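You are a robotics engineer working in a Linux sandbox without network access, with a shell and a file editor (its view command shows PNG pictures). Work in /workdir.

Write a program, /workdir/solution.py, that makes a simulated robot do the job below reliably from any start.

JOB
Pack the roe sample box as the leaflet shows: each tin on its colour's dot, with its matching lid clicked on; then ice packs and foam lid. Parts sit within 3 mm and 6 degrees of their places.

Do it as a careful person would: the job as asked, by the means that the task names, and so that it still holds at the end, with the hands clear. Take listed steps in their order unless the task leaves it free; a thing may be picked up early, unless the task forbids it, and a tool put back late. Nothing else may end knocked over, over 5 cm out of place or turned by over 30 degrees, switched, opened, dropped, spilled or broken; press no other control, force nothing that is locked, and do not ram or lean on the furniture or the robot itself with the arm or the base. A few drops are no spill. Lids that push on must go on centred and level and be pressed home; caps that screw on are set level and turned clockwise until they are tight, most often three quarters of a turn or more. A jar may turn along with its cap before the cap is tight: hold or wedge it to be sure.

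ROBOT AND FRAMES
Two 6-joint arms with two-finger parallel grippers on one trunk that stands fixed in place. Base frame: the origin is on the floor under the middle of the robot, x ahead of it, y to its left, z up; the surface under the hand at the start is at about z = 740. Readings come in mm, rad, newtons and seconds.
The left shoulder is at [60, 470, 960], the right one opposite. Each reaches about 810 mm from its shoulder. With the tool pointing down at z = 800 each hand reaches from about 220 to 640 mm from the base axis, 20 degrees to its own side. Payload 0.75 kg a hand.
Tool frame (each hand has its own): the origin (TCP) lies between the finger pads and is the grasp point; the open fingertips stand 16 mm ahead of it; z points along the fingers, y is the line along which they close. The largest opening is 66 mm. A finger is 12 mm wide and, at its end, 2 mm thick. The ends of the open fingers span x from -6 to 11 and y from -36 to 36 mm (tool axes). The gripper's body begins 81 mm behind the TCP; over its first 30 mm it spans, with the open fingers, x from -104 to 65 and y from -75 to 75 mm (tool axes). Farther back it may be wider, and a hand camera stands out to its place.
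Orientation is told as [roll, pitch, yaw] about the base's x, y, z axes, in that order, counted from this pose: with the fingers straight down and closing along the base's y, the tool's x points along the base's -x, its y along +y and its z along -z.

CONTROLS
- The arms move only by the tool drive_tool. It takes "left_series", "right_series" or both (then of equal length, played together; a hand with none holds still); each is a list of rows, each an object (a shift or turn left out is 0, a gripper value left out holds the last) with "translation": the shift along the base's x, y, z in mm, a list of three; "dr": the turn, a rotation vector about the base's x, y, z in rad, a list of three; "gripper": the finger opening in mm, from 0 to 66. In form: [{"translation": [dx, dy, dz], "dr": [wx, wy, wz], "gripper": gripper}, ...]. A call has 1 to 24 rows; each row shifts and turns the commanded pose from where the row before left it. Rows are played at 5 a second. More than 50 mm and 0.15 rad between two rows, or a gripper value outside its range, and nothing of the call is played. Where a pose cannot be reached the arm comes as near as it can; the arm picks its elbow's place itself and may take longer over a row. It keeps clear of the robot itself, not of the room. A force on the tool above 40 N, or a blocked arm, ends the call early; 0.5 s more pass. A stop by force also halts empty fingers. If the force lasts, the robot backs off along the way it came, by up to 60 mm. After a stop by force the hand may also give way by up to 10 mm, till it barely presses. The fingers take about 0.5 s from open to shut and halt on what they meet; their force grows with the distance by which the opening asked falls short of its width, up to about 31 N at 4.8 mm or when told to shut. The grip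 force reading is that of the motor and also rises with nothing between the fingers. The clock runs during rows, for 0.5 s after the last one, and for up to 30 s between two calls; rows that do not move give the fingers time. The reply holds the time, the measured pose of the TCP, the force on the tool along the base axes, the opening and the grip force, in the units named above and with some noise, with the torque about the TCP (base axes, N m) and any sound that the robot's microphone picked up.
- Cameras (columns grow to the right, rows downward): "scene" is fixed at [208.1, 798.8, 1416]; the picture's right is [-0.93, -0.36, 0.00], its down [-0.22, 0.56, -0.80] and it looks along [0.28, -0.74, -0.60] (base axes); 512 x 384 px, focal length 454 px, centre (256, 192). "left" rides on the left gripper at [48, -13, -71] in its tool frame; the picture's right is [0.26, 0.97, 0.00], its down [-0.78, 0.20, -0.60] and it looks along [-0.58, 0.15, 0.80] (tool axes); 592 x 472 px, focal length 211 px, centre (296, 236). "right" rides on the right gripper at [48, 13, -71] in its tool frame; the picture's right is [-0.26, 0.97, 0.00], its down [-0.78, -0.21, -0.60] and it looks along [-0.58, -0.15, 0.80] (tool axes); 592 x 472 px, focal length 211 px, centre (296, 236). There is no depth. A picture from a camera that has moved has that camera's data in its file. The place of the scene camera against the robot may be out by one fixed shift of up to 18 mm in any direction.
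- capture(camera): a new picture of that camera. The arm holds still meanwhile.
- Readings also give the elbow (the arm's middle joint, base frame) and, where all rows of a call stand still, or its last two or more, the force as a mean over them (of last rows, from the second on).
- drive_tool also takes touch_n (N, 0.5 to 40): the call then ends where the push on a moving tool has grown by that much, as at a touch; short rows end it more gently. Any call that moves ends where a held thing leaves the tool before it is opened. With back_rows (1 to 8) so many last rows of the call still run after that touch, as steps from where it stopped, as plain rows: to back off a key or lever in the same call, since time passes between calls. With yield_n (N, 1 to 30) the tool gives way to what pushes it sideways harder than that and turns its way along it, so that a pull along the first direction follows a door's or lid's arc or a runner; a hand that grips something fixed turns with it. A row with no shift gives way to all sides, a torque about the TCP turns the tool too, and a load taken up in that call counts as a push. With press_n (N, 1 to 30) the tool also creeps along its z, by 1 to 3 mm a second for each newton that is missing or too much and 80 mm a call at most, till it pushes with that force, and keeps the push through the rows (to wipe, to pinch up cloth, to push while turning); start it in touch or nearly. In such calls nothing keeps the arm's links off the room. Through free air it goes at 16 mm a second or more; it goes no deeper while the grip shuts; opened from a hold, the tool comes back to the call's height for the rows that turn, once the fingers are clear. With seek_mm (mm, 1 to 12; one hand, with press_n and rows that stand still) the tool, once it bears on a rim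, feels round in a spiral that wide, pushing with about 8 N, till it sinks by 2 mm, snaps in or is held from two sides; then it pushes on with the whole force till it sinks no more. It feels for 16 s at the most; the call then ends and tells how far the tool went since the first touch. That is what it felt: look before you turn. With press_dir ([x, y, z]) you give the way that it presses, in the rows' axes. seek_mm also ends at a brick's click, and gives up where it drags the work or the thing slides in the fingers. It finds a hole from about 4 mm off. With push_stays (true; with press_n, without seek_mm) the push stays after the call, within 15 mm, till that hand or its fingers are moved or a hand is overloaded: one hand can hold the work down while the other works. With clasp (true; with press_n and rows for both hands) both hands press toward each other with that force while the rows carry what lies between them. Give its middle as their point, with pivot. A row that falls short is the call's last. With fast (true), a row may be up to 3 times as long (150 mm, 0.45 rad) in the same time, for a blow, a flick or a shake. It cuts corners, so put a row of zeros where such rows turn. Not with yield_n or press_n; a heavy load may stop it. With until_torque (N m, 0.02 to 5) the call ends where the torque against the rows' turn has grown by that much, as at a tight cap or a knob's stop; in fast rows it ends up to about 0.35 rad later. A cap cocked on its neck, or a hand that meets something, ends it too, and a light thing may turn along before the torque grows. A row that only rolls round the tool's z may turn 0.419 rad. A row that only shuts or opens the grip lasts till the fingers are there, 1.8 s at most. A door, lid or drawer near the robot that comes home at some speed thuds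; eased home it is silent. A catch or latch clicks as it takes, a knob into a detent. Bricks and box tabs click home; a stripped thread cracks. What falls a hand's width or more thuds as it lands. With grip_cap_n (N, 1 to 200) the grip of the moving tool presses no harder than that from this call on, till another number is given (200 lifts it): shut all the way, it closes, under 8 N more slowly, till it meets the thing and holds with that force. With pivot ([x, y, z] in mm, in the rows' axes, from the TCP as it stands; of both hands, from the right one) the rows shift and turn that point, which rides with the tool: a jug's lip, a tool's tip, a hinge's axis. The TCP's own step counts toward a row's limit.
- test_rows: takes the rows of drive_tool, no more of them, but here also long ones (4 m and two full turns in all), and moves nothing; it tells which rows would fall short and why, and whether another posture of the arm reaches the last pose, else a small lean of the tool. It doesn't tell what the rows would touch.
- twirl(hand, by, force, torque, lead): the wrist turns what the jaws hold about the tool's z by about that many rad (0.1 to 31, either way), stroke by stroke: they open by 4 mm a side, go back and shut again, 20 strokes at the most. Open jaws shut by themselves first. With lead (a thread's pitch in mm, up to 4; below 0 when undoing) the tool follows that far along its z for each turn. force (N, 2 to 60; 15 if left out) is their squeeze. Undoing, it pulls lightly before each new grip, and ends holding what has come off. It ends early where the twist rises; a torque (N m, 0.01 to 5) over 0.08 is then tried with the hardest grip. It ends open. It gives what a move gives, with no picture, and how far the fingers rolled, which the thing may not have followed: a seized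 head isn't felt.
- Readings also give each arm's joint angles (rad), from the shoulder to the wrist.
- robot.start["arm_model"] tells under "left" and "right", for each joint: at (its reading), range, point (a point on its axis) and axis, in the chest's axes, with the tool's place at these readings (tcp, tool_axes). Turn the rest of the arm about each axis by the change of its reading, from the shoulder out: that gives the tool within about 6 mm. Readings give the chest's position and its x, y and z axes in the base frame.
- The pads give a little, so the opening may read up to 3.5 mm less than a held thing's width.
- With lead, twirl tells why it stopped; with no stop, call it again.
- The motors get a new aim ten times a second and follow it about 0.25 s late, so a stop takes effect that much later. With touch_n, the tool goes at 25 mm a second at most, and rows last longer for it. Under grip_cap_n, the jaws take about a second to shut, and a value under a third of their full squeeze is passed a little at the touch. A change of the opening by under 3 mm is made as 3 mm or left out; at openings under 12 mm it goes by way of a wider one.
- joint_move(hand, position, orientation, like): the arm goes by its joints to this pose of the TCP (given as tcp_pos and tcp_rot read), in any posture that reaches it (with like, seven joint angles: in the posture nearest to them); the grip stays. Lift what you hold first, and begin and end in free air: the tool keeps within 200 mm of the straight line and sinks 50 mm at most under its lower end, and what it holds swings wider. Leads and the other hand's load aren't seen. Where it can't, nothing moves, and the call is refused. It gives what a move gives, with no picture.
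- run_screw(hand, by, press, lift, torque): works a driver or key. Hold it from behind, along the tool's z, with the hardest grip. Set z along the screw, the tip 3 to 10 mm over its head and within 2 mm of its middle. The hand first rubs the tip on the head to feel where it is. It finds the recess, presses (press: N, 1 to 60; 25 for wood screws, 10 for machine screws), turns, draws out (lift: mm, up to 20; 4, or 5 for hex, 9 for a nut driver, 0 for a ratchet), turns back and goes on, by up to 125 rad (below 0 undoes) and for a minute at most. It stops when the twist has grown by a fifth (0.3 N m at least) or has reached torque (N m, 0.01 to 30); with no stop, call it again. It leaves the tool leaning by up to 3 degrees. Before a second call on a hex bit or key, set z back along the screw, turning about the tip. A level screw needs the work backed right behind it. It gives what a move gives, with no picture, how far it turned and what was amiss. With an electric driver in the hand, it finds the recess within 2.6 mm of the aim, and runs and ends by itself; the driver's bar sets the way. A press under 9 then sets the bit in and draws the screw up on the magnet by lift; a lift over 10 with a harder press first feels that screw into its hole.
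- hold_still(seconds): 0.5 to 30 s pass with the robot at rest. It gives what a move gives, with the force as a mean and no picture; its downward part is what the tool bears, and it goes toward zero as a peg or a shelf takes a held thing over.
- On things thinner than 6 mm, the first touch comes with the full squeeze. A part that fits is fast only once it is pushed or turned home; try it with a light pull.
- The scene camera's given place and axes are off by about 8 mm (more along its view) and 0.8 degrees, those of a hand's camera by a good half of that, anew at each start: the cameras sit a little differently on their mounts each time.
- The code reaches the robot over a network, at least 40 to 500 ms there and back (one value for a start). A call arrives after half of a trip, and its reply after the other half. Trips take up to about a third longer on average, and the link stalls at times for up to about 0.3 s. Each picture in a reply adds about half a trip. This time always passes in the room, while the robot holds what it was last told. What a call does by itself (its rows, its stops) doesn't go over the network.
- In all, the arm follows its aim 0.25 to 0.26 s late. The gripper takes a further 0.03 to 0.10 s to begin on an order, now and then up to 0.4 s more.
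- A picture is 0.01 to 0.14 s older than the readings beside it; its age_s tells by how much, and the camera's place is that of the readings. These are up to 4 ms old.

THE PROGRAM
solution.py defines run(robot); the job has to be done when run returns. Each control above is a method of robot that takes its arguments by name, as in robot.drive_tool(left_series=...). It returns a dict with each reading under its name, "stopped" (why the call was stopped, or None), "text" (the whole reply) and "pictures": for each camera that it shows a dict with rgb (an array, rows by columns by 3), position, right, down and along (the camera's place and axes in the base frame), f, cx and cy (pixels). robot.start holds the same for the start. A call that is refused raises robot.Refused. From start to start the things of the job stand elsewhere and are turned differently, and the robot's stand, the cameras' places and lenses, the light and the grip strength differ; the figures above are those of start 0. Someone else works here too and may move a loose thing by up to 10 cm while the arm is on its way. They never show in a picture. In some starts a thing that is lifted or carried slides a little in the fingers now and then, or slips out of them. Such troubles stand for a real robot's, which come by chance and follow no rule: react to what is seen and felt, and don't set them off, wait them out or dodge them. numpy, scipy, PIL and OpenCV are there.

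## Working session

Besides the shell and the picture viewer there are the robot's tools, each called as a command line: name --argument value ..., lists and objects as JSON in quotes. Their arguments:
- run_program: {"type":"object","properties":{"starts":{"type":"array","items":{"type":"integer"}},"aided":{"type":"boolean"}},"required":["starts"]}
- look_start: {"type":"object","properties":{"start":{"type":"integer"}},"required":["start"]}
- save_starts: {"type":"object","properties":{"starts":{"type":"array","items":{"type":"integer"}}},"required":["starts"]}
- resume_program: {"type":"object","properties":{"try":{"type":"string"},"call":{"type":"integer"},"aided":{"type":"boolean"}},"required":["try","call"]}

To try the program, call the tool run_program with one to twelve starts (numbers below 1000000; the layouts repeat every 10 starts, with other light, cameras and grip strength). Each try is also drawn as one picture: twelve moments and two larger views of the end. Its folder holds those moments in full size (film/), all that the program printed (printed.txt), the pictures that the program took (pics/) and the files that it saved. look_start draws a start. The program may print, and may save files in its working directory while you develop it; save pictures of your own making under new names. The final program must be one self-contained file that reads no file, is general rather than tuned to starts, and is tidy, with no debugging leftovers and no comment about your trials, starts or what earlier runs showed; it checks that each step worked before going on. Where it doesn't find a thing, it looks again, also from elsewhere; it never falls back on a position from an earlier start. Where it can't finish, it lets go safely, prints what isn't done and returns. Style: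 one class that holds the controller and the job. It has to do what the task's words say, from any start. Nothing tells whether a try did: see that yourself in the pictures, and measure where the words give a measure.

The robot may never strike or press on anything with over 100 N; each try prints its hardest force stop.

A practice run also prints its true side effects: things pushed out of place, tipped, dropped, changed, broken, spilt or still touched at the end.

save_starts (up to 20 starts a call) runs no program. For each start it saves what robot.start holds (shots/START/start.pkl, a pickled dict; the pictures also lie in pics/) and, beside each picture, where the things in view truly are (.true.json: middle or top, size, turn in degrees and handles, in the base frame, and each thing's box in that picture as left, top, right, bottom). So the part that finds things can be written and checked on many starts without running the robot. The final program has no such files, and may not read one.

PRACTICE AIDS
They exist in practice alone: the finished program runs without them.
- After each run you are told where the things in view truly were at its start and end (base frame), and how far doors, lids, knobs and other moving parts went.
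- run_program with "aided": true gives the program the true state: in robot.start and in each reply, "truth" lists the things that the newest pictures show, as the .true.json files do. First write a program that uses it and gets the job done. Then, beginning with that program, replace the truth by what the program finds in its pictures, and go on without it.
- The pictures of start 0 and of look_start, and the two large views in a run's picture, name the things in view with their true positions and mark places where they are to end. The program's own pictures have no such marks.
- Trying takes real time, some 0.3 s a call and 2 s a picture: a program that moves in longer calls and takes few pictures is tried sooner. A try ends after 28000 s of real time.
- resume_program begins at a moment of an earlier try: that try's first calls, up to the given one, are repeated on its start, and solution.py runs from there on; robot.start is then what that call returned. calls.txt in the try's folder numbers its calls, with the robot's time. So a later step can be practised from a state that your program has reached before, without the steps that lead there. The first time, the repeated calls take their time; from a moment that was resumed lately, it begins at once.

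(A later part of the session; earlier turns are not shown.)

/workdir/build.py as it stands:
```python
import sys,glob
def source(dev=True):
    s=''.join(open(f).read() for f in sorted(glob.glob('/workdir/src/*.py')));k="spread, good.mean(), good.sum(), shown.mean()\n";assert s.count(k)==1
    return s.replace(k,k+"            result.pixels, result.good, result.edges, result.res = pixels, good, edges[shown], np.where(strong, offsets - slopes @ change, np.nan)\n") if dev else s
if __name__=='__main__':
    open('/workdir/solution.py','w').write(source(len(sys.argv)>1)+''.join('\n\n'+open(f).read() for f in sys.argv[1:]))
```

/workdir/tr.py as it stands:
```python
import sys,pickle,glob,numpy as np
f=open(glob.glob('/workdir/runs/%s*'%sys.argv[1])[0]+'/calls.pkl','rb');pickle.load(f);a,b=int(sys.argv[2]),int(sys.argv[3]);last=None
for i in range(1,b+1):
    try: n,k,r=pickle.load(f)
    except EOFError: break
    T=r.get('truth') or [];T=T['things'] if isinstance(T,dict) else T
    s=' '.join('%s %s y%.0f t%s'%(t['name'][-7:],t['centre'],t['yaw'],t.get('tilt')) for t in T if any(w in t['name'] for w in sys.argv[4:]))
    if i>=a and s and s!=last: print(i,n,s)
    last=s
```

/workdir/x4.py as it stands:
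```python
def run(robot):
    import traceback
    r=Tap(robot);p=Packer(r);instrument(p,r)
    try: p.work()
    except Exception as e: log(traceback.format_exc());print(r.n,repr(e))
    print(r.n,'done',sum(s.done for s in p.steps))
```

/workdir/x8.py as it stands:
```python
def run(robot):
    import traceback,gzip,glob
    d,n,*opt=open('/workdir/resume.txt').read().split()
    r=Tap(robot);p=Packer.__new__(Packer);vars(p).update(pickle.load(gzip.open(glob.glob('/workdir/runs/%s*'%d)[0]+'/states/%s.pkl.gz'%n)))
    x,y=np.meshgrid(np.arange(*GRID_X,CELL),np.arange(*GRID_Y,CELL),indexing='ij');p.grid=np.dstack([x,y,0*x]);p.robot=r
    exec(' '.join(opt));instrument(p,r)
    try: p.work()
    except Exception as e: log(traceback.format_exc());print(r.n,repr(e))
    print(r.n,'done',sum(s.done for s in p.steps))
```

```bash
cd /workdir; cat src/d_plan.py; ls runs/025_start60/states | head -30
```

```text
    # ------------------------------------------------------------------ planning

    @staticmethod
    def gripper_points(opening):
        """Points on the outside of the gripper, in the tool's frame."""
        points = []
        for back in (0, 6, 12, 18, 26, 40, 56, 72):
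            inner, outer, thick = np.minimum([4.8 + 0.35 * back, 4.8 + 0.21 * back, 2.4 + 0.4 * back], [25, 20, 28])
            for side in (-1, 1):
                points += [(x * inner, side * (opening / 2 + 0.1 * back), TIP - back) for x in (-1, 1)]
                points += [(x * outer, side * (opening / 2 + thick), TIP - back) for x in (-1, 0, 1)]
        points += [(x, y, z) for x in (-25, 25) for y in range(-75, 76, 15) for z in (-72, -110)]
        points += [(x, y, z) for x, z in ((42, -68), (60, -68), (65, -88), (65, -111)) for y in (-24, -8, 8, 24)]
        points += [(x, y, z) for x, z in ((-60, -81), (-85, -81), (-104, -90), (-115, -115)) for y in (-24, 0, 24)]
        return np.array(points + [(x, y, -170) for x in (-35, 35) for y in (-35, 35)], float)

    @staticmethod
    def rim(kind):
        """Points round a thing's underside."""
        a, b, _ = SIZE[kind]
        edges = [ring(0, 0, 0, a, 12)] if kind in ROUND else [line(*corners(a, b, 0)[[k - 1, k]], 9) for k in range(4)]
        return np.vstack(edges)[:, :3]

    def solids(self, things):
        """The plinth, the box and some things as upright solids: (pose, half length, half width, height, corner radius)."""
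        box, (a, b, height) = self.box_pose(), SIZE["box"]
        solids = [PLINTH, (box, a, b, BOX_DECK, 0)]
        for side in (-1, 1):
            solids.append((box @ pose([side * (a - BOX_WALL / 2), 0, 0]), BOX_WALL / 2, b, height, 0))
            solids.append((box @ pose([0, side * (b - BOX_WALL / 2), 0]), a, BOX_WALL / 2, height, 0))
        for kind, place in things:
            solids.append((place, *SIZE[kind], SIZE[kind][0] if kind in ROUND else 0))
            if kind == "cover":
                solids.append((place, *HANDLE, 0))
        return solids

    def obstacles(self, without=None):
        return self.solids(self.known(without))

    def cells(self, points):
        """The cells of the grid under some points, as an index."""
        return tuple(np.clip(((points[:, :2] - self.grid[0, 0, :2]) / CELL).astype(int), 0, np.array(self.bare.shape) - 1).T)

    def clearance(self, points, solids):
        """How far each point is from the nearest solid or the leaflet; 25 at the most."""
        sheet = self.leaflet[self.cells(points)]
        gaps = np.where(sheet > 0, np.minimum((points[:, 2] - TABLE - sheet) / LEAFLET_SLOPE, 25), 25)
        for place, a, b, height, radius in solids:
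            near = (points[:, 2] < place[2, 3] + height + 25) & (abs(points[:, :2] - place[:2, 3]) < np.hypot(a, b) + 25).all(1)
            local = (points[near] - place[:3, 3]) @ place[:3, :3]
            over = abs(local[:, :2]) - [a - radius, b - radius]
            aside = np.linalg.norm(np.maximum(over, 0), axis=1) + np.minimum(over.max(1), 0) - radius
            above = local[:, 2] - height
            gap = np.hypot(np.maximum(aside, 0), np.maximum(above, 0)) + np.minimum(np.maximum(aside, above), 0)
            gaps[near] = np.minimum(gaps[near], gap)
        return gaps

    def strain(self, hand, tools):
        """How hard each of some poses is for the arm; infinite where it is out of reach."""
        joints = self.joints_for(hand, tools)
        margin = np.minimum(joints - JOINT_LOW, JOINT_HIGH - joints).min(-1)
        stretch = np.maximum(1.3 - joints[..., 2], 0)
        cost = 0.06 / (np.maximum(margin, 0) + 0.04) + 0.2 * (joints[..., 3] ** 2 + joints[..., 5] ** 2) + 6 * stretch ** 2
        return np.where(margin > 0, cost, np.inf)

    def rate(self, hand, places, holds, opening, solids):
        """Cost of the tool's pose for each place of a thing (rows) and each hold on it (columns)."""
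        tools = (places[:, None] @ holds[None]).reshape(-1, 4, 4)
        cost = np.maximum(self.strain(hand, tools), self.strain(hand, raised(tools, 85)))
        able = np.isfinite(cost)
        if able.any():
            points = self.gripper_points(opening) @ np.swapaxes(tools[able, :3, :3], 1, 2) + tools[able, None, :3, 3]
            gaps = self.clearance(points.reshape(-1, 3), solids).reshape(points.shape[:2]).min(1)
            free = (gaps > 0) & (points[..., 2].min(1) > TABLE)
            cost[able] += np.where(free, 10 / (np.maximum(gaps, 0) + 2), np.inf)
        return cost.reshape(len(places), len(holds))

    @staticmethod
    def alike(kind, place, free=False):
        """The poses in which a thing looks the same, or with free, those of any heading."""
        count = 24 if kind in ROUND or free else 2
        return np.array([place @ pose(rotation=turn("z", 2 * np.pi * k / count)) for k in range(count)])

    @staticmethod
    def holds(kind):
        """Ways to take a thing: the tool's poses on it before and after the grip has aligned it, and their costs."""
        tilts = np.radians((-50, -45, -40, 40, 45, 50) if kind == FLAT else np.arange(0 if kind in ROUND else -45, 51, 5))
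        slides = (0, -20, 20, -40, 40) if kind == "pack" else (0,) if kind in ROUND else (0, -15, 15)
        sides = np.radians((0, -8, 8, -16, 16) if kind == "pack" else (0,))
        ways = [(tilt, slide, side) for tilt in tilts for slide in slides for side in sides]
        ways += [(np.radians(tilt), slide, 0) for tilt, slide in OVERTURNED if kind in ROUND]
        before = [pointing([slide, 0, GRASP[kind][0]], 0, tilt, side) for tilt, slide, side in ways]
        after = [pointing([slide, 0, GRASP[kind][0]], 0, tilt) for tilt, slide, _ in ways]
        return np.array(before), np.array(after), np.array([2 * t ** 2 + abs(s) / 12 + 40 * abs(a) for t, s, a in ways])

    def due(self):
        """The open steps of the first kind that isn't all in; among them the order is free."""
        left = [step for step in self.steps if not step.done]
        return [step for step in left if step.kind == left[0].kind]

    def rate_seat(self, hand, step, holds):
        """The poses in which a thing can take its seat, and the cost of each of them with each hold."""
        places = self.alike(step.kind, self.box_pose() @ step.seat)
        return places, self.rate(hand, places, holds, step.opening, self.obstacles())

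    def seating(self, colour):
        """For each hand, the cost of seating a thing of the kind that is due with each hold."""
        steps = [step for step in self.due() if step.colour == colour]
        after = self.holds(steps[0].kind)[1]
        return {hand: np.min([self.rate_seat(hand, step, after)[1].min(0) for step in steps], 0) for hand in HANDS}

    def choose_grasp(self, kind, place, solids, seating, opening=None):
        """The best way to take a thing. For a change of grip on the way, a hold that leans a little reaches widest."""
        (before, after, costs), opening = self.holds(kind), opening or GRASP[kind][2]
        relay = RELAY_COST + 20 * (np.arccos(np.clip(-after[:, 2, 2], -1, 1)) - 0.35) ** 2
        places, best = self.alike(kind, place), Record(cost=np.inf, hand=None, direct=False)
        for hand in HANDS:
            total = self.rate(hand, places, before, opening, solids) + costs + np.minimum(seating[hand], relay)
            total += 40 * abs(places[:, 2, 1:2])
            which, way = np.unravel_index(total.argmin(), total.shape)
            if total[which, way] < best.cost:
                best = Record(cost=total[which, way], hand=hand, place=places[which], hold=before[way],
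                              opening=opening, draw=0, direct=seating[hand][way] < relay[way])
        return best

    def choose_draw(self, kind, place, solids, seating):
        """The best way to draw a thing with a fingertip to where it can be taken."""
        leans = np.radians(np.mgrid[-40:41:20, 15:61:5, -30:31:10].reshape(3, -1).T)
        best = Record(cost=np.inf)
        for start in self.alike(kind, place):
            tip = carry(start, DRAW[kind])
            holds = {hand: inverse(start) @ np.array([pointing(tip, self.bearing(hand, tip) + twist, tilt, side)
                                                      for twist, tilt, side in leans]) for hand in HANDS}
            costs = {hand: 0 for hand in HANDS}
            for length in range(0, 220, 20):
                end = start @ pose([-length, 0, 0])
                costs = {hand: np.maximum(costs[hand], self.rate(hand, end[None], holds[hand], 0, solids)[0]) for hand in HANDS}
                hand = min(HANDS, key=lambda one: costs[one].min())
                cost, rim = costs[hand].min() + length / 20, carry(end, self.rim(kind))
                if cost >= best.cost or self.clearance(rim, solids).min() < 6 or not self.table[self.cells(rim)].all():
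                    break
                cost += self.choose_grasp(kind, end, solids, seating).cost
                if cost < best.cost:
                    best = Record(cost=cost, hand=hand, place=start, hold=holds[hand][costs[hand].argmin()], opening=0, draw=length)
        return best

    def free_spots(self, kind):
        """Points on the bare table, and how much room each leaves round a thing."""
        bare = cv2.morphologyEx(self.bare.astype(np.uint8), cv2.MORPH_CLOSE, np.ones((5, 5)))
        room = CELL * cv2.distanceTransform(bare & self.table, cv2.DIST_L2, 3)[::8, ::8].ravel()
        points = self.grid[::8, ::8].reshape(-1, 3) + [0, 0, TABLE]
        grown = [(place, a + 50, b + 50, height, radius + 50) for place, a, b, height, radius in self.obstacles()]
        room = np.minimum(room, self.clearance(points, grown) + 50) - SIZE[kind][1]
        return points[room > 18], room[room > 18]

    def stance(self):
        """The held thing's pose on a spot of the table. An ice pack that was taken flat can only be stood on end."""
        if abs(self.held.pose[1, 2]) < 0.7:
            return np.eye(4)
        (length, _, height), end = SIZE["pack"], np.sign(self.held.pose[2, 0])
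        return pose([-end * height / 2, 0, length], turn("y", end * np.pi / 2))

    def choose_spot(self):
        """A free spot on the table for the held thing, from which it can best go on to its seat; else where it came from."""
        held, solids, seating, stance = self.held, self.obstacles(), self.seating(self.held.colour), self.stance()
        (points, room), (_, after, hold_costs) = self.free_spots(held.kind), self.holds(held.kind)
        if not len(points):
            return held.origin @ stance

        def ease(hand, holds):
            facing = np.array([pose(point, turn("z", self.bearing(hand, point))) for point in points])
            tools = (facing[:, None] @ holds).reshape(-1, 4, 4)
            return np.maximum(self.strain(hand, tools), self.strain(hand, raised(tools, 85))).reshape(len(points), -1)

        promise = ease(held.hand, self.alike(held.kind, np.eye(4)) @ stance @ inverse(held.pose)).min(1) + 60 / room
        onward = {hand: hold_costs + np.minimum(seating[hand], RELAY_COST * (1 + (hand == held.hand))) for hand in HANDS}
        promise += np.min([(ease(hand, stance @ after) + onward[hand]).min(1) for hand in HANDS], 0)
        best, tried, rim = (np.inf, held.origin @ stance), 0, self.rim(held.kind)
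        for point in points[np.argsort(promise)[:100]]:
            places = self.alike(held.kind, pose(point), free=True) @ stance
            costs = self.rate(held.hand, places, inverse(held.pose)[None], GRASP[held.kind][2], solids)[:, 0]
            costs += [20 / gap if gap > 12 else np.inf for gap in (self.clearance(carry(p, rim), solids).min() for p in places)]
            for which in np.argsort(costs)[:1 if held.kind in ROUND else 8]:
                if costs[which] < best[0]:
                    grasp = self.choose_grasp(held.kind, places[which], solids, seating)
                    onward = grasp.cost if grasp.direct or grasp.hand != held.hand else min(grasp.cost + RELAY_COST, 100)
                    best = min(best, (costs[which] + onward, places[which]), key=lambda one: one[0])
                    tried += 1
            if tried > 24 and best[0] < RELAY_COST or tried > 100:
                break
        return best[1]

    def viewpoint(self, hand, target, height, twist=0.0):
        """A pose from which the hand's camera has a point in its clear field, as steeply as it can; or None."""
        for tilt in np.radians(np.arange(0, 56, 5)):
            bearing = self.bearing(hand, target) + twist
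            tool = pointing([0, 0, 0], bearing, tilt)
            ray = (tool @ self.mount[hand])[:3, :3] @ [0, -0.6, 1]
            tool[:3, 3] = target + ray * height / ray[2] - tool[:3, :3] @ self.mount[hand][:3, 3]
            gaps = self.clearance(carry(tool, self.gripper_points(WIDE)), self.obstacles())
            if self.strain(hand, tool) < 2.5 and gaps.min() > 20:
                return tool
        return None
105.pkl.gz
106.pkl.gz
119.pkl.gz
135.pkl.gz
152.pkl.gz
153.pkl.gz
166.pkl.gz
185.pkl.gz
203.pkl.gz
204.pkl.gz
216.pkl.gz
225.pkl.gz
237.pkl.gz
254.pkl.gz
255.pkl.gz
267.pkl.gz
276.pkl.gz
288.pkl.gz
306.pkl.gz
307.pkl.gz
318.pkl.gz
327.pkl.gz
341.pkl.gz
357.pkl.gz
373.pkl.gz
374.pkl.gz
386.pkl.gz
404.pkl.gz
416.pkl.gz
418.pkl.gz
```

```bash
cd /workdir; ls runs/025_start60/states | sort -n | tail -12; echo "025_start60 742" > resume.txt; python3 build.py dev.py x4.py x8.py; python3 -c "import ast;ast.parse(open('solution.py').read())"; tail -20 runs/025_start60/log.txt | cut -c1-200
```

```text
670.pkl.gz
686.pkl.gz
695.pkl.gz
707.pkl.gz
726.pkl.gz
727.pkl.gz
740.pkl.gz
741.pkl.gz
742.pkl.gz
751.pkl.gz
759.pkl.gz
767.pkl.gz
740 insert pack [-122.    0.] left
741 insert RAISED RuntimeError('it slipped out of the fingers')
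741 recover RuntimeError('it slipped out of the fingers')
741 lose ('pack', array([465.,  70., 829.]))
742 look_round [465.05  69.95 829.46]
751 spot_lost ('pack', None, 4)
751   spot_lost merit 28 at [441. 134. 764.] inbox [-236.  -54.   24.] lean 3 true None
751 recover RuntimeError('it was not found where it fell')
751 look_round [465.05  69.95 829.46]
759 spot_lost ('pack', None, 8)
759   spot_lost merit 72 at [419. 125. 788.] inbox [-227.  -75.   48.] lean 5 true None
759 recover RuntimeError('it was not found where it fell')
759 look_round [419.97 122.83 767.67]
767 spot_lost ('pack', None, 12)
767   spot_lost merit 56 at [437. 130. 754.] inbox [-232.  -58.   14.] lean 9 true None
767 recover RuntimeError('it was not found where it fell')
767 pick 
767 survey (1.0,)
831 survey (-1.0,)
895 pick RAISED LookupError('none was found within reach')
```

resume_program --try "025_start60" --call 742 --aided true

```text
start 60: the program ran to its end; ended at 1344 s after 112 calls; force stops 0; side effects: none; picture: runs/030_start60/film.png
truly, at the start (base frame, mm): orange roe tin middle [610.0, 222.0, 757.0], turned -104.0 degrees; orange roe tin middle [347.0, -46.0, 757.0], turned 19.0 degrees; black roe tin middle [517.0, 229.0, 757.0], turned 9.0 degrees; black roe tin middle [571.0, 125.0, 757.0], turned -61.0 degrees; yellow roe tin middle [627.0, 323.0, 757.0], turned 77.0 degrees; yellow roe tin middle [294.0, 214.0, 757.0], turned -66.0 degrees; small ice pack middle [431.0, 148.0, 760.0], turned -162.0 degrees; small ice pack middle [316.0, -174.0, 760.0], turned -153.0 degrees; foam box lid middle [527.0, -493.0, 762.0], turned -19.0 degrees; orange tin lid middle [480.0, 311.0, 746.0], turned 82.0 degrees; orange tin lid middle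 [640.0, 421.0, 746.0], turned 80.0 degrees; black tin lid middle [383.0, 262.0, 746.0], turned 75.0 degrees; black tin lid middle [265.0, -90.0, 746.0], turned -14.0 degrees; yellow tin lid middle [307.0, 79.0, 746.0], turned 115.0 degrees; yellow tin lid middle [400.0, 353.0, 746.0], turned -64.0 degrees; foam sample box middle [495.0, -100.0, 771.0], turned -90.0 degrees
truly, at the end (base frame, mm): orange roe tin middle [532.0, -28.0, 771.0], turned -146.0 degrees; black roe tin middle [462.0, -98.0, 771.0], turned -36.0 degrees; black roe tin middle [531.0, -98.0, 771.0], turned -92.0 degrees; yellow roe tin middle [532.0, -168.0, 771.0], turned 179.0 degrees; small ice pack middle [498.0, 23.0, 774.0], turned 180.0 degrees; foam box lid middle [497.0, -99.0, 817.0], turned 90.0 degrees; orange tin lid middle [532.0, -28.0, 784.0], turned -8.0 degrees; orange tin lid middle [462.0, -28.0, 784.0], turned 80.0 degrees; black tin lid middle [531.0, -98.0, 784.0], turned 77.0 degrees; black tin lid middle [462.0, -98.0, 785.0], turned -102.0 degrees; yellow tin lid middle [532.0, -168.0, 784.0], turned -169.0 degrees
112 done 15
```

```bash
cd /workdir; cat runs/030_start60/log.txt | cut -c1-220; python3 tr.py 030_start60 0 200 pack | cut -c1-200 | awk 'NR%3==0' | head -50
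```

```text
0 look_round [465.05  69.95 829.46]
9 spot_lost ('pack', None, 4)
9   spot_lost pack lying flat merit 152 at [437. 139. 748.] inbox [-241.  -57.    8.] lean 0 true ([439.0, 144.0, 750.0], 90)
9 approach left hold 40 op 62 cost 2.8
14   sight_fallen 0.92/81 [-0.3  0.1  0.4 -0.1  0.2 -0.2]
16   sight_fallen 0.93/82 [-0.1 -0.1  0.  -0.   0.   0. ]
19   sight_fallen 0.92/81 [-0.3 -0.1  0.1  0.1  0.  -0. ]
22   lower True [ 1.4  0.  -0.6 -0.1 -0.1  0.2] F[-6.  9.  6.] op61.9  
23 set_down 
23   choose_spot [489.32 205.18]
28   sink [-4.8 -0.3 -3.9  0.1  0.8 -0.4] F[-9.  3.  5.] op39.1  
29   sink [-0.2 -1.2  1.1  0.2  0.5 -0.3] F[-10.   2.   6.] op39.1  
30   sink [ 1.6 -1.6  4.7 -0.3  0.2 -0.3] F[-11.   3.  12.] op39.1  
32 lose ('pack', array([491., 204., 800.]))
33 look_round [490.94 203.62 799.75]
41 spot_lost ('pack', None, 4)
41   spot_lost pack merit 208 at [471. 198. 800.] inbox [-301.  -24.   60.] lean 90 true ([473.0, 203.0, 800.0], 90)
41 approach left hold 25 op 44 cost 5.6
41   detour 40
45   sight_fallen 0.88/99 [ 1.4 -0.1 -2.6 -0.1  0.   0. ]
47   sight_fallen 0.93/104 [-0.3 -0.   0.5 -0.2  0.   0.1]
50   sight_fallen 0.93/104 [0.4 0.2 0.1 0.1 0.1 0.1]
53   lower True [-0.  -0.8  0.9 -0.2 -0.4 -0.2] F[-5.  9.  6.] op43.9  
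54 insert pack [-122.    0.] left
54   detour 40
58   align True box 0.91/43 cont 0.86/149 held 0.88/64 rel(rad,tan,z) [  2.5 -14.8  51.9] lean 1.3 yaw -0.3 inhand [12.4 -1.3 44.1] est-true [ 0.3  0.1 -0.1]
60   align True box 0.85/35 cont 0.85/126 held 0.93/68 rel(rad,tan,z) [ 0.4 -8.5 41. ] lean 0.4 yaw -0.1 inhand [12.4 -1.6 44. ] est-true [ 0.7 -0.1  0. ]
61   sink [ 0.8 -1.2  7.3 -0.8 -0.6  0. ] F[-1.  2.  1.] op19.2  
62   sink [ 0.9 -1.5  2.4 -1.1 -0.7  0.4] F[ 2. -3.  3.] op19.2  
63   sink [-1.5  2.  -4.4 -0.7 -0.6  0.5] F[ 4. -7.  2.] op19.2  
64   align True box 0.68/19 cont 0.89/101 held 0.96/70 rel(rad,tan,z) [-2.2 -2.9 18. ] lean 1.4 yaw 0.4 inhand [12.4 -1.6 44.3] est-true [ 1.  -0.4 -0. ]
65   sink [-1.2  1.2 -0.9 -1.  -0.7  0.3] F[-14.  18.   1.] op19.2  
66   sink [ 0.5  0.1 -0.2 -0.9 -0.7  0.4] F[-14.  19.   0.] op19.2  
67   sink [ 0.3 -0.7  1.9 -0.9 -0.7  0.4] F[-4.  4.  3.] op19.2  
68   align True box 0.65/17 cont 0.87/86 held 1.00/73 rel(rad,tan,z) [ 0.2 -0.7 14.2] lean 1.4 yaw 0.5 inhand [12.4 -1.5 44.5] est-true [ 1.2  0.4 -0.8]
69   sink [ 1.4  0.1  1.1 -1.1 -0.8  0.4] F[-4.  5.  4.] op19.2  
70   sink [ 0.2 -0.7  1.6 -1.1 -0.8 -0.2] F[-2.  2.  4.] op19.2  
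71   align True box 0.79/19 cont 0.88/77 held 0.97/74 rel(rad,tan,z) [0.7 1.  0.1] lean 1.3 yaw -0.0 inhand [12.2 -0.9 45.1] est-true [ 0.5  0.2 -0.9]
71   insert True
74   sight_seated box 0.87/39 top 1.00/43 [ 0.1  0.1  0.1  0.   0.4 -0.1] est-true [-0.6  0.9  0.1]
74 pick 
74   choose_thing cover None [ 523. -497.] right cost 1.9 tilt 20
80 approach right hold 20 op 56 cost 1.9
83   learn cover 1.00/102/0.55 sur 0.6 step [ 1.6 -1.3  0.5 -0.1 -0.1 -0.1]
85   learn cover 1.00/87/0.47 sur 0.5 step [-0.1  0.4  0.1 -0.1 -0.2  0. ]
88   learn cover 1.00/74/0.40 sur 0.7 step [-0.2  0.1  0.2 -0.1 -0.2  0.1]
91   lower True [ 0.5 -0.8  1.1  0.1  0.1  0.2] F[2. 0. 5.] op55.9  
92   pick held [10.1  0.  43.3] op 25.2
92 insert cover [0. 0.] right
92   detour 40
94   align False box 0.00/0 cont 0.00/0 held 0.96/54 rel(rad,tan,z) [ 1.8 16.4 53.5] lean 1.1 yaw 0.2 inhand [ 9.8 -0.  44.4] est-true [ 0.4  1.4 -1.5]
96   align False box 0.00/0 cont 0.00/0 held 0.98/55 rel(rad,tan,z) [ 0.   7.2 36.1] lean 0.2 yaw -0.1 inhand [ 9.8 -0.  44.4] est-true [-0.7  1.4 -0.9]
97   sink [ 1.1 -1.2 -0.2  0.2 -0.   0. ] F[1. 1. 5.] op25.2  
98   sink [ 0.1 -0.1  0.7  0.2 -0.   0.2] F[2. 0. 5.] op25.2  
99   sink [-0.8  0.2 -0.1  0.1 -0.   0.1] F[2. 1. 5.] op25.2  
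100   align False box 0.00/0 cont 0.00/0 held 0.95/53 rel(rad,tan,z) [-0.   4.5 18. ] lean 0.2 yaw 0.2 inhand [ 9.8 -0.1 44.4] est-true [ 0.1  1.4 -1. ]
101   sink [-0.1 -1.4 -0.6  0.1 -0.   0.1] F[1. 1. 5.] op25.2  
102   sink [-1.9 -1.6 -3.4 -0.2  0.4  0.1] F[-12.  -9.   1.] op25.2  
103   sink [-0.3  1.  -1.2 -0.2  0.4  0.3] F[-14.  -9.  -0.] op25.2  
104   align False box 0.00/0 cont 0.00/0 held 1.00/56 rel(rad,tan,z) [0.5 2.  7. ] lean 0.4 yaw 0.1 inhand [ 9.8  0.  44.6] est-true [ 0.1  1.9 -1. ]
105   sink [1.6 0.9 3.7 0.  0.2 0.3] F[-0. -0.  4.] op25.2  
106   sink [ 0.3  0.1 -0.3  0.   0.2  0.3] F[3. 3. 3.] op25.2  
107   sink [-0.   0.  -0.1  0.   0.2  0.1] F[-1.  0.  4.] op25.2  
108   align False box 0.00/0 cont 0.00/0 held 1.00/56 rel(rad,tan,z) [ 0.2  0.8 -0.4] lean 0.1 yaw 0.3 inhand [ 9.8 -0.1 44.5] est-true [-0.4  0.7 -1.4]
108   insert True
111   sight_seated box 0.00/0 top 1.00/79 [ 0.2 -0.1 -0.4 -0.1  0.   0.4] est-true [-0.1  0.8 -0.4]
24 drive_tool ce pack [469.0, 203.0, 888.0] y-33 t89 ce pack [497.0, -220.0, 774.0] y180 t0
27 drive_tool ce pack [470.0, 205.0, 813.0] y7 t90 ce pack [497.0, -220.0, 774.0] y180 t0
30 drive_tool ce pack [473.0, 204.0, 800.0] y35 t90 ce pack [497.0, -220.0, 774.0] y180 t0
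55 drive_tool ce pack [437.0, 92.0, 870.0] y117 t37 ce pack [497.0, -220.0, 774.0] y180 t0
59 drive_tool ce pack [491.0, 18.0, 815.0] y180 t2 ce pack [497.0, -220.0, 774.0] y180 t0
63 drive_tool ce pack [493.0, 24.0, 792.0] y-180 t2 ce pack [497.0, -220.0, 774.0] y180 t0
67 drive_tool ce pack [496.0, 23.0, 789.0] y-180 t2 ce pack [497.0, -220.0, 774.0] y180 t0
72 drive_tool ce pack [498.0, 23.0, 774.0] y180 t0 ce pack [497.0, -220.0, 774.0] y180 t0
```

View /workdir/runs/030_start60/film.png

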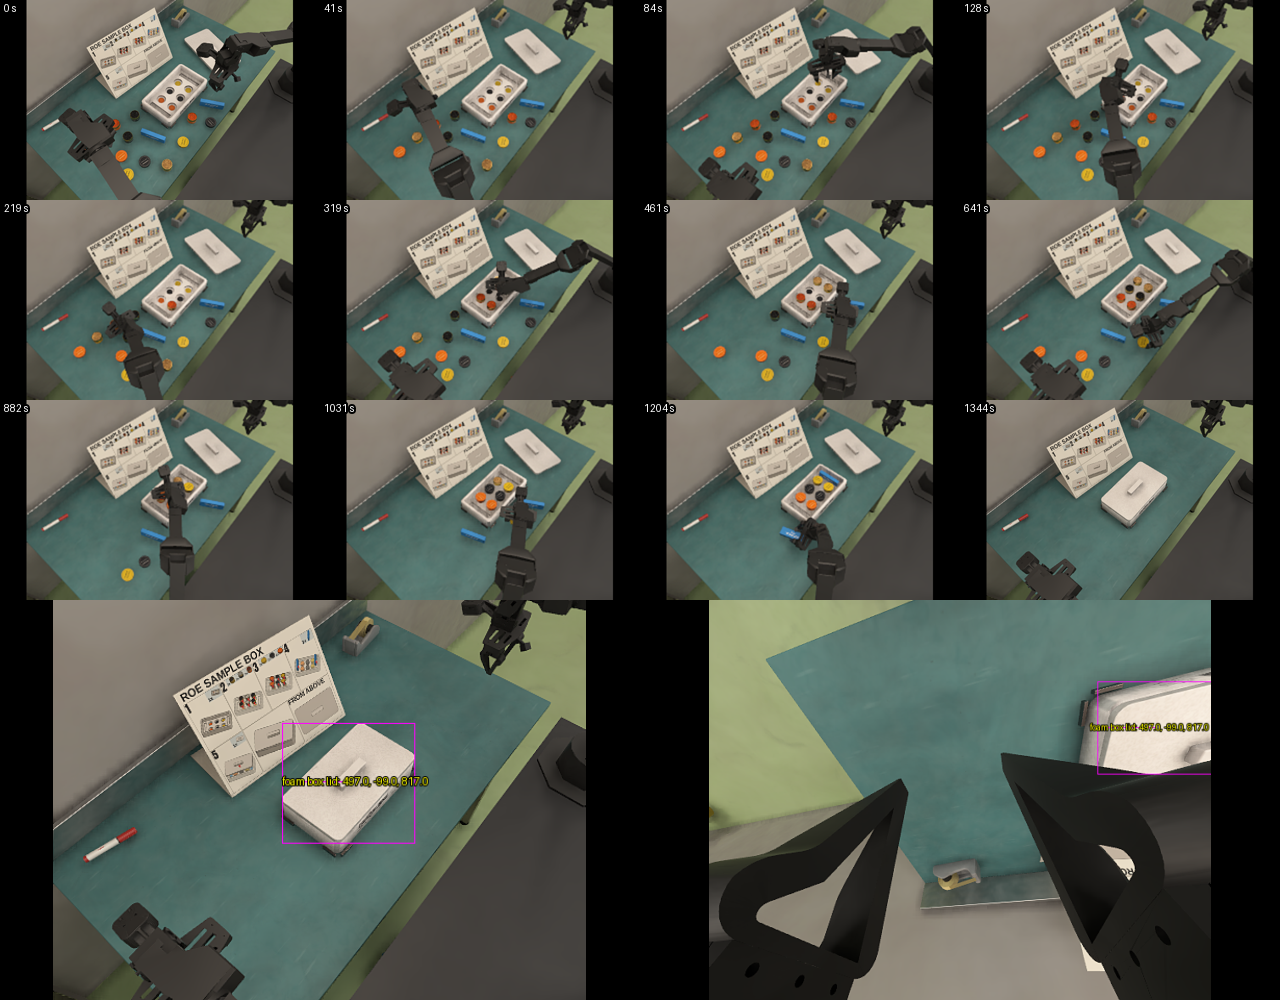

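```bash
cd /workdir; export OMP_NUM_THREADS=1; python3 build.py dev.py x4.py; mkdir -p keep/src_031; cp src/*.py keep/src_031/; (nohup python3 q6.py 024 > /tmp/q6.out 2>&1 &)
```

```text
(no output)
```

run_program --starts '[62,63,64,65,66,67,68,69,70,71]'

```text
start 62: the program ran to its end; ended at 1333 s after 798 calls; force stops 0; side effects: none; picture: runs/031_start62/film.png
truly, at the start (base frame, mm): orange roe tin middle [620.0, 256.0, 757.0], turned -94.0 degrees; orange roe tin middle [541.0, 173.0, 757.0], turned -134.0 degrees; black roe tin middle [466.0, 371.0, 757.0], turned -11.0 degrees; black roe tin middle [698.0, 243.0, 757.0], turned 52.0 degrees; yellow roe tin middle [534.0, 282.0, 757.0], turned 138.0 degrees; yellow roe tin middle [447.0, 177.0, 757.0], turned 24.0 degrees; small ice pack middle [308.0, -111.0, 760.0], turned -74.0 degrees; small ice pack middle [401.0, -167.0, 760.0], turned 112.0 degrees; foam box lid middle [482.0, -495.0, 762.0], turned -146.0 degrees; orange tin lid middle [364.0, 311.0, 746.0], turned -122.0 degrees; orange tin lid middle [383.0, 23.0, 746.0], turned -105.0 degrees; black tin lid middle [639.0, 405.0, 746.0], turned -14.0 degrees; black tin lid middle [330.0, 143.0, 746.0], turned 87.0 degrees; yellow tin lid middle [447.0, 465.0, 746.0], turned -172.0 degrees; yellow tin lid middle [448.0, 266.0, 746.0], turned -86.0 degrees; foam sample box middle [545.0, -50.0, 771.0], turned -90.0 degrees
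truly, at the end (base frame, mm): orange roe tin middle [507.0, 21.0, 771.0], turned -81.0 degrees; orange roe tin middle [577.0, 22.0, 771.0], turned -146.0 degrees; black roe tin middle [507.0, -48.0, 771.0], turned -74.0 degrees; black roe tin middle [578.0, -49.0, 771.0], turned 6.0 degrees; yellow roe tin middle [577.0, -119.0, 771.0], turned -19.0 degrees; small ice pack middle [542.0, 73.0, 774.0], turned -180.0 degrees; foam box lid middle [542.0, -49.0, 817.0], turned 90.0 degrees; orange tin lid middle [577.0, 22.0, 784.0], turned 139.0 degrees; orange tin lid middle [507.0, 21.0, 785.0], turned -75.0 degrees; black tin lid middle [507.0, -48.0, 784.0], turned -79.0 degrees; black tin lid middle [578.0, -49.0, 784.0], turned 72.0 degrees; yellow tin lid middle [578.0, -119.0, 785.0], turned 67.0 degrees
798 done 15

start 63: the program ran to its end; ended at 1055 s after 700 calls; force stops 0; side effects: none; picture: runs/031_start63/film.png
truly, at the start (base frame, mm): orange roe tin middle [567.0, 361.0, 757.0], turned -89.0 degrees; orange roe tin middle [643.0, 422.0, 757.0], turned -177.0 degrees; black roe tin middle [495.0, 331.0, 757.0], turned 146.0 degrees; black roe tin middle [731.0, 272.0, 757.0], turned -8.0 degrees; yellow roe tin middle [564.0, 471.0, 757.0], turned 108.0 degrees; yellow roe tin middle [301.0, 168.0, 757.0], turned -118.0 degrees; small ice pack middle [275.0, -104.0, 760.0], turned 105.0 degrees; small ice pack middle [623.0, 6.0, 760.0], turned -85.0 degrees; foam box lid middle [459.0, -408.0, 762.0], turned -131.0 degrees; orange tin lid middle [310.0, 293.0, 746.0], turned 178.0 degrees; orange tin lid middle [329.0, 63.0, 746.0], turned 107.0 degrees; black tin lid middle [350.0, 421.0, 746.0], turned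 -12.0 degrees; black tin lid middle [400.0, 239.0, 746.0], turned -98.0 degrees; yellow tin lid middle [488.0, 207.0, 746.0], turned 84.0 degrees; yellow tin lid middle [403.0, 339.0, 746.0], turned -21.0 degrees; foam sample box middle [495.0, 0.0, 771.0], turned -90.0 degrees
truly, at the end (base frame, mm): orange roe tin middle [458.0, 71.0, 771.0], turned -102.0 degrees; orange roe tin middle [529.0, 72.0, 771.0], turned 137.0 degrees; black roe tin middle [459.0, 1.0, 771.0], turned 148.0 degrees; black roe tin middle [529.0, 2.0, 771.0], turned -38.0 degrees; yellow roe tin middle [529.0, -68.0, 771.0], turned -162.0 degrees; small ice pack middle [494.0, 123.0, 774.0], turned 0.0 degrees; foam box lid middle [493.0, 1.0, 817.0], turned 90.0 degrees; orange tin lid middle [529.0, 72.0, 784.0], turned -166.0 degrees; orange tin lid middle [458.0, 71.0, 784.0], turned 122.0 degrees; black tin lid middle [528.0, 2.0, 785.0], turned -130.0 degrees; black tin lid middle [459.0, 1.0, 784.0], turned -39.0 degrees; yellow tin lid middle [529.0, -68.0, 784.0], turned 129.0 degrees
700 done 15

start 64: the program ran to its end; ended at 886 s after 656 calls; force stops 0; side effects: none; picture: runs/031_start64/film.png
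truly, at the start (base frame, mm): orange roe tin middle [379.0, 84.0, 757.0], turned -77.0 degrees; orange roe tin middle [514.0, -76.0, 757.0], turned -81.0 degrees; black roe tin middle [590.0, 115.0, 757.0], turned -47.0 degrees; black roe tin middle [647.0, -255.0, 757.0], turned -20.0 degrees; yellow roe tin middle [281.0, 15.0, 757.0], turned 66.0 degrees; yellow roe tin middle [512.0, 206.0, 757.0], turned -132.0 degrees; small ice pack middle [337.0, -241.0, 760.0], turned -93.0 degrees; small ice pack middle [324.0, -401.0, 760.0], turned 39.0 degrees; foam box lid middle [386.0, -681.0, 762.0], turned -80.0 degrees; orange tin lid middle [360.0, 231.0, 746.0], turned 153.0 degrees; orange tin lid middle [276.0, -226.0, 746.0], turned -164.0 degrees; black tin lid middle [575.0, 18.0, 746.0], turned 25.0 degrees; black tin lid middle [291.0, -112.0, 746.0], turned 61.0 degrees; yellow tin lid middle [243.0, 112.0, 746.0], turned -52.0 degrees; yellow tin lid middle [383.0, -19.0, 746.0], turned 120.0 degrees; foam sample box middle [495.0, -300.0, 771.0], turned -90.0 degrees
truly, at the end (base frame, mm): orange roe tin middle [531.0, -231.0, 771.0], turned -106.0 degrees; black roe tin middle [531.0, -301.0, 771.0], turned -21.0 degrees; yellow roe tin middle [531.0, -371.0, 771.0], turned -7.0 degrees; small ice pack middle [497.0, -178.0, 774.0], turned 180.0 degrees; foam box lid middle [497.0, -301.0, 817.0], turned 90.0 degrees; orange tin lid middle [531.0, -230.0, 785.0], turned 79.0 degrees; orange tin lid middle [463.0, -230.0, 784.0], turned -151.0 degrees; black tin lid middle [531.0, -301.0, 784.0], turned -44.0 degrees; black tin lid middle [460.0, -300.0, 784.0], turned 32.0 degrees; yellow tin lid middle [461.0, -371.0, 784.0], turned -35.0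 degrees; yellow tin lid middle [531.0, -371.0, 784.0], turned 77.0 degrees; foam sample box middle [496.0, -300.0, 771.0], turned -90.0 degrees
656 done 15

start 65: the program ran to its end; ended at 1239 s after 766 calls; force stops 0; side effects: none; picture: runs/031_start65/film.png
truly, at the start (base frame, mm): orange roe tin middle [554.0, 190.0, 757.0], turned -128.0 degrees; orange roe tin middle [552.0, 105.0, 757.0], turned 6.0 degrees; black roe tin middle [715.0, 213.0, 757.0], turned 118.0 degrees; black roe tin middle [633.0, 109.0, 757.0], turned -57.0 degrees; yellow roe tin middle [638.0, 297.0, 757.0], turned -99.0 degrees; yellow roe tin middle [552.0, 305.0, 757.0], turned -24.0 degrees; small ice pack middle [318.0, -94.0, 760.0], turned -83.0 degrees; small ice pack middle [397.0, -161.0, 760.0], turned 93.0 degrees; foam box lid middle [510.0, -538.0, 762.0], turned 159.0 degrees; orange tin lid middle [338.0, 179.0, 746.0], turned 107.0 degrees; orange tin lid middle [458.0, 73.0, 746.0], turned -51.0 degrees; black tin lid middle [446.0, 325.0, 746.0], turned 176.0 degrees; black tin lid middle [333.0, 31.0, 746.0], turned -32.0 degrees; yellow tin lid middle [355.0, 309.0, 746.0], turned -107.0 degrees; yellow tin lid middle [443.0, 161.0, 746.0], turned -14.0 degrees; foam sample box middle [545.0, -150.0, 771.0], turned -90.0 degrees
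truly, at the end (base frame, mm): black roe tin middle [579.0, -151.0, 771.0], turned 101.0 degrees; yellow roe tin middle [581.0, -220.0, 771.0], turned -55.0 degrees; small ice pack middle [545.0, -272.0, 774.0], turned -180.0 degrees; small ice pack middle [544.0, -28.0, 774.0], turned 0.0 degrees; foam box lid middle [546.0, -150.0, 817.0], turned -90.0 degrees; orange tin lid middle [509.0, -81.0, 784.0], turned -63.0 degrees; black tin lid middle [579.0, -150.0, 785.0], turned 116.0 degrees; black tin lid middle [509.0, -151.0, 784.0], turned -77.0 degrees; yellow tin lid middle [581.0, -220.0, 784.0], turned -121.0 degrees; yellow tin lid middle [510.0, -220.0, 785.0], turned -57.0 degrees; foam sample box middle [545.0, -150.0, 771.0], turned -90.0 degrees
766 done 15

start 66: the program ran to its end; ended at 1049 s after 732 calls; force stops 0; side effects: none; picture: runs/031_start66/film.png
truly, at the start (base frame, mm): orange roe tin middle [352.0, 313.0, 757.0], turned 54.0 degrees; orange roe tin middle [463.0, 479.0, 757.0], turned -164.0 degrees; black roe tin middle [505.0, 383.0, 757.0], turned -14.0 degrees; black roe tin middle [645.0, 216.0, 757.0], turned -13.0 degrees; yellow roe tin middle [616.0, 328.0, 757.0], turned 94.0 degrees; yellow roe tin middle [551.0, 197.0, 757.0], turned -143.0 degrees; small ice pack middle [376.0, -35.0, 760.0], turned 170.0 degrees; small ice pack middle [378.0, -161.0, 760.0], turned -107.0 degrees; foam box lid middle [536.0, -350.0, 762.0], turned 5.0 degrees; orange tin lid middle [397.0, 50.0, 746.0], turned 47.0 degrees; orange tin lid middle [388.0, 156.0, 746.0], turned 31.0 degrees; black tin lid middle [591.0, 418.0, 746.0], turned -34.0 degrees; black tin lid middle [481.0, 295.0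, 746.0], turned 150.0 degrees; yellow tin lid middle [343.0, 467.0, 746.0], turned 43.0 degrees; yellow tin lid middle [746.0, 256.0, 746.0], turned -66.0 degrees; foam sample box middle [545.0, -50.0, 771.0], turned -90.0 degrees
truly, at the end (base frame, mm): orange roe tin middle [579.0, 22.0, 771.0], turned -36.0 degrees; black roe tin middle [579.0, -48.0, 771.0], turned -135.0 degrees; black roe tin middle [510.0, -48.0, 771.0], turned -72.0 degrees; yellow roe tin middle [579.0, -118.0, 771.0], turned 51.0 degrees; small ice pack middle [545.0, 74.0, 774.0], turned 180.0 degrees; foam box lid middle [545.0, -47.0, 817.0], turned 90.0 degrees; orange tin lid middle [510.0, 22.0, 784.0], turned 75.0 degrees; orange tin lid middle [580.0, 22.0, 785.0], turned 120.0 degrees; black tin lid middle [510.0, -48.0, 784.0], turned -97.0 degrees; black tin lid middle [579.0, -48.0, 784.0], turned 47.0 degrees; yellow tin lid middle [579.0, -118.0, 784.0], turned 159.0 degrees
732 done 15

start 67: the program ran to its end; ended at 937 s after 677 calls; force stops 0; side effects: none; picture: runs/031_start67/film.png
truly, at the start (base frame, mm): orange roe tin middle [537.0, 337.0, 757.0], turned -99.0 degrees; orange roe tin middle [578.0, 252.0, 757.0], turned 177.0 degrees; black roe tin middle [504.0, 166.0, 757.0], turned -141.0 degrees; black roe tin middle [678.0, 144.0, 757.0], turned -114.0 degrees; yellow roe tin middle [638.0, 328.0, 757.0], turned -164.0 degrees; yellow roe tin middle [424.0, 469.0, 757.0], turned -125.0 degrees; small ice pack middle [319.0, 120.0, 760.0], turned 176.0 degrees; small ice pack middle [320.0, -67.0, 760.0], turned 79.0 degrees; foam box lid middle [449.0, -442.0, 762.0], turned 123.0 degrees; orange tin lid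 middle [375.0, 260.0, 746.0], turned 103.0 degrees; orange tin lid middle [425.0, 181.0, 746.0], turned -9.0 degrees; black tin lid middle [457.0, 339.0, 746.0], turned -83.0 degrees; black tin lid middle [287.0, 196.0, 746.0], turned -51.0 degrees; yellow tin lid middle [303.0, 374.0, 746.0], turned -180.0 degrees; yellow tin lid middle [575.0, 423.0, 746.0], turned 135.0 degrees; foam sample box middle [495.0, -50.0, 771.0], turned -90.0 degrees
truly, at the end (base frame, mm): orange roe tin middle [529.0, 22.0, 771.0], turned -159.0 degrees; black roe tin middle [529.0, -48.0, 771.0], turned -141.0 degrees; black roe tin middle [459.0, -48.0, 771.0], turned -175.0 degrees; yellow roe tin middle [529.0, -118.0, 771.0], turned 142.0 degrees; small ice pack middle [495.0, 74.0, 774.0], turned -180.0 degrees; foam box lid middle [494.0, -49.0, 817.0], turned 90.0 degrees; orange tin lid middle [529.0, 22.0, 784.0], turned 166.0 degrees; orange tin lid middle [458.0, 23.0, 784.0], turned 21.0 degrees; black tin lid middle [529.0, -48.0, 784.0], turned -38.0 degrees; black tin lid middle [459.0, -48.0, 784.0], turned 67.0 degrees; yellow tin lid middle [529.0, -118.0, 784.0], turned 138.0 degrees
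677 done 15

start 68: the program ran to its end; ended at 1033 s after 756 calls; force stops 2, the hardest at 40 N; side effects: none; picture: runs/031_start68/film.png
truly, at the start (base frame, mm): orange roe tin middle [649.0, 222.0, 757.0], turned 165.0 degrees; orange roe tin middle [421.0, 380.0, 757.0], turned -79.0 degrees; black roe tin middle [771.0, 311.0, 757.0], turned 139.0 degrees; black roe tin middle [516.0, 199.0, 757.0], turned -163.0 degrees; yellow roe tin middle [676.0, 299.0, 757.0], turned 73.0 degrees; yellow roe tin middle [373.0, 301.0, 757.0], turned -89.0 degrees; small ice pack middle [274.0, -95.0, 760.0], turned 88.0 degrees; small ice pack middle [367.0, -79.0, 760.0], turned 93.0 degrees; foam box lid middle [526.0, -467.0, 762.0], turned -84.0 degrees; orange tin lid middle [343.0, 143.0, 746.0], turned 123.0 degrees; orange tin lid middle [511.0, 116.0, 746.0], turned -59.0 degrees; black tin lid middle [295.0, 397.0, 746.0], turned 80.0 degrees; black tin lid middle [291.0, 31.0, 746.0], turned 47.0 degrees; yellow tin lid middle [294.0, 226.0, 746.0], turned -83.0 degrees; yellow tin lid middle [560.0, 276.0, 746.0], turned 179.0 degrees; foam sample box middle [495.0, -100.0, 771.0], turned -90.0 degrees
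truly, at the end (base frame, mm): orange roe tin middle [531.0, -28.0, 771.0], turned 132.0 degrees; orange roe tin middle [461.0, -27.0, 771.0], turned -134.0 degrees; black roe tin middle [462.0, -97.0, 771.0], turned -50.0 degrees; black roe tin middle [531.0, -97.0, 771.0], turned 108.0 degrees; yellow roe tin middle [532.0, -167.0, 771.0], turned 139.0 degrees; small ice pack middle [496.0, 24.0, 774.0], turned -180.0 degrees; foam box lid middle [497.0, -98.0, 817.0], turned -90.0 degrees; orange tin lid middle [531.0, -28.0, 784.0], turned 107.0 degrees; orange tin lid middle [461.0, -27.0, 784.0], turned -15.0 degrees; black tin lid middle [531.0, -97.0, 784.0], turned 93.0 degrees; black tin lid middle [462.0, -97.0, 784.0], turned 20.0 degrees; yellow tin lid middle [532.0, -167.0, 784.0], turned -63.0 degrees
756 done 15

start 69: the program ran to its end; ended at 1174 s after 771 calls; force stops 0; side effects: none; picture: runs/031_start69/film.png
truly, at the start (base frame, mm): orange roe tin middle [435.0, 111.0, 757.0], turned -158.0 degrees; orange roe tin middle [637.0, 232.0, 757.0], turned -116.0 degrees; black roe tin middle [699.0, 350.0, 757.0], turned -59.0 degrees; black roe tin middle [603.0, 97.0, 757.0], turned 178.0 degrees; yellow roe tin middle [423.0, 319.0, 757.0], turned 157.0 degrees; yellow roe tin middle [675.0, 75.0, 757.0], turned -161.0 degrees; small ice pack middle [361.0, -97.0, 760.0], turned -166.0 degrees; small ice pack middle [365.0, -285.0, 760.0], turned -159.0 degrees; foam box lid middle [527.0, -529.0, 762.0], turned 162.0 degrees; orange tin lid middle [354.0, 3.0, 746.0], turned -60.0 degrees; orange tin lid middle [361.0, 200.0, 746.0], turned 10.0 degrees; black tin lid middle [457.0, 230.0, 746.0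], turned -132.0 degrees; black tin lid middle [341.0, 84.0, 746.0], turned -5.0 degrees; yellow tin lid middle [339.0, 347.0, 746.0], turned -58.0 degrees; yellow tin lid middle [521.0, 85.0, 746.0], turned 0.0 degrees; foam sample box middle [545.0, -150.0, 771.0], turned -90.0 degrees
truly, at the end (base frame, mm): black roe tin middle [581.0, -149.0, 771.0], turned -91.0 degrees; yellow roe tin middle [581.0, -219.0, 771.0], turned 158.0 degrees; small ice pack middle [546.0, -27.0, 774.0], turned -180.0 degrees; small ice pack middle [546.0, -271.0, 774.0], turned -180.0 degrees; foam box lid middle [546.0, -149.0, 817.0], turned -90.0 degrees; orange tin lid middle [510.0, -79.0, 784.0], turned -107.0 degrees; black tin lid middle [510.0, -149.0, 784.0], turned 171.0 degrees; black tin lid middle [581.0, -149.0, 784.0], turned -34.0 degrees; yellow tin lid middle [581.0, -219.0, 784.0], turned -179.0 degrees; yellow tin lid middle [512.0, -218.0, 784.0], turned -60.0 degrees
771 done 15

start 70: the program ran to its end; ended at 996 s after 706 calls; force stops 0; side effects: none; picture: runs/031_start70/film.png
truly, at the start (base frame, mm): orange roe tin middle [610.0, 222.0, 757.0], turned -104.0 degrees; orange roe tin middle [347.0, -46.0, 757.0], turned 19.0 degrees; black roe tin middle [517.0, 229.0, 757.0], turned 9.0 degrees; black roe tin middle [571.0, 125.0, 757.0], turned -61.0 degrees; yellow roe tin middle [627.0, 323.0, 757.0], turned 77.0 degrees; yellow roe tin middle [294.0, 214.0, 757.0], turned -66.0 degrees; small ice pack middle [431.0, 148.0, 760.0], turned -162.0 degrees; small ice pack middle [316.0, -174.0, 760.0], turned -153.0 degrees; foam box lid middle [527.0, -493.0, 762.0], turned -19.0 degrees; orange tin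 lid middle [480.0, 311.0, 746.0], turned 82.0 degrees; orange tin lid middle [640.0, 421.0, 746.0], turned 80.0 degrees; black tin lid middle [383.0, 262.0, 746.0], turned 75.0 degrees; black tin lid middle [265.0, -90.0, 746.0], turned -14.0 degrees; yellow tin lid middle [307.0, 79.0, 746.0], turned 115.0 degrees; yellow tin lid middle [400.0, 353.0, 746.0], turned -64.0 degrees; foam sample box middle [495.0, -100.0, 771.0], turned -90.0 degrees
truly, at the end (base frame, mm): orange roe tin middle [531.0, -27.0, 771.0], turned -148.0 degrees; orange roe tin middle [462.0, -28.0, 771.0], turned 19.0 degrees; black roe tin middle [461.0, -98.0, 771.0], turned -33.0 degrees; black roe tin middle [531.0, -98.0, 771.0], turned -95.0 degrees; yellow roe tin middle [531.0, -167.0, 771.0], turned 174.0 degrees; small ice pack middle [497.0, 23.0, 774.0], turned -180.0 degrees; foam box lid middle [497.0, -98.0, 817.0], turned 90.0 degrees; orange tin lid middle [531.0, -27.0, 784.0], turned 175.0 degrees; orange tin lid middle [462.0, -28.0, 785.0], turned 81.0 degrees; black tin lid middle [531.0, -98.0, 784.0], turned 62.0 degrees; black tin lid middle [461.0, -98.0, 784.0], turned -101.0 degrees; yellow tin lid middle [531.0, -167.0, 784.0], turned 86.0 degrees
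706 done 15

start 71: the program ran to its end; ended at 1004 s after 745 calls; force stops 0; side effects: none; picture: runs/031_start71/film.png
truly, at the start (base frame, mm): orange roe tin middle [572.0, 336.0, 757.0], turned 36.0 degrees; orange roe tin middle [504.0, 60.0, 757.0], turned 20.0 degrees; black roe tin middle [404.0, 102.0, 757.0], turned 63.0 degrees; black roe tin middle [649.0, 134.0, 757.0], turned 110.0 degrees; yellow roe tin middle [462.0, 242.0, 757.0], turned 40.0 degrees; yellow roe tin middle [296.0, -46.0, 757.0], turned -145.0 degrees; small ice pack middle [323.0, -147.0, 760.0], turned -169.0 degrees; small ice pack middle [317.0, -228.0, 760.0], turned -26.0 degrees; foam box lid middle [447.0, -585.0, 762.0], turned 19.0 degrees; orange tin lid middle [274.0, 302.0, 746.0], turned 173.0 degrees; orange tin lid middle [727.0, 253.0, 746.0], turned -35.0 degrees; black tin lid middle [312.0, 210.0, 746.0], turned 11.0 degrees; black tin lid middle [301.0, 88.0, 746.0], turned -60.0 degrees; yellow tin lid middle [477.0, 371.0, 746.0], turned 169.0 degrees; yellow tin lid middle [546.0, 170.0, 746.0], turned 146.0 degrees; foam sample box middle [495.0, -150.0, 771.0], turned -90.0 degrees
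truly, at the end (base frame, mm): black roe tin middle [532.0, -147.0, 771.0], turned 34.0 degrees; yellow roe tin middle [532.0, -218.0, 771.0], turned -20.0 degrees; small ice pack middle [496.0, -270.0, 774.0], turned -180.0 degrees; foam box lid middle [498.0, -148.0, 817.0], turned 90.0 degrees; orange tin lid middle [462.0, -78.0, 785.0], turned -156.0 degrees; black tin lid middle [462.0, -148.0, 784.0], turned 75.0 degrees; black tin lid middle [532.0, -147.0, 784.0], turned -103.0 degrees; yellow tin lid middle [532.0, -218.0, 784.0], turned 94.0 degrees; yellow tin lid middle [462.0, -217.0, 784.0], turned 86.0 degrees; foam sample box middle [497.0, -148.0, 771.0], turned -90.0 degrees
745 done 15
```

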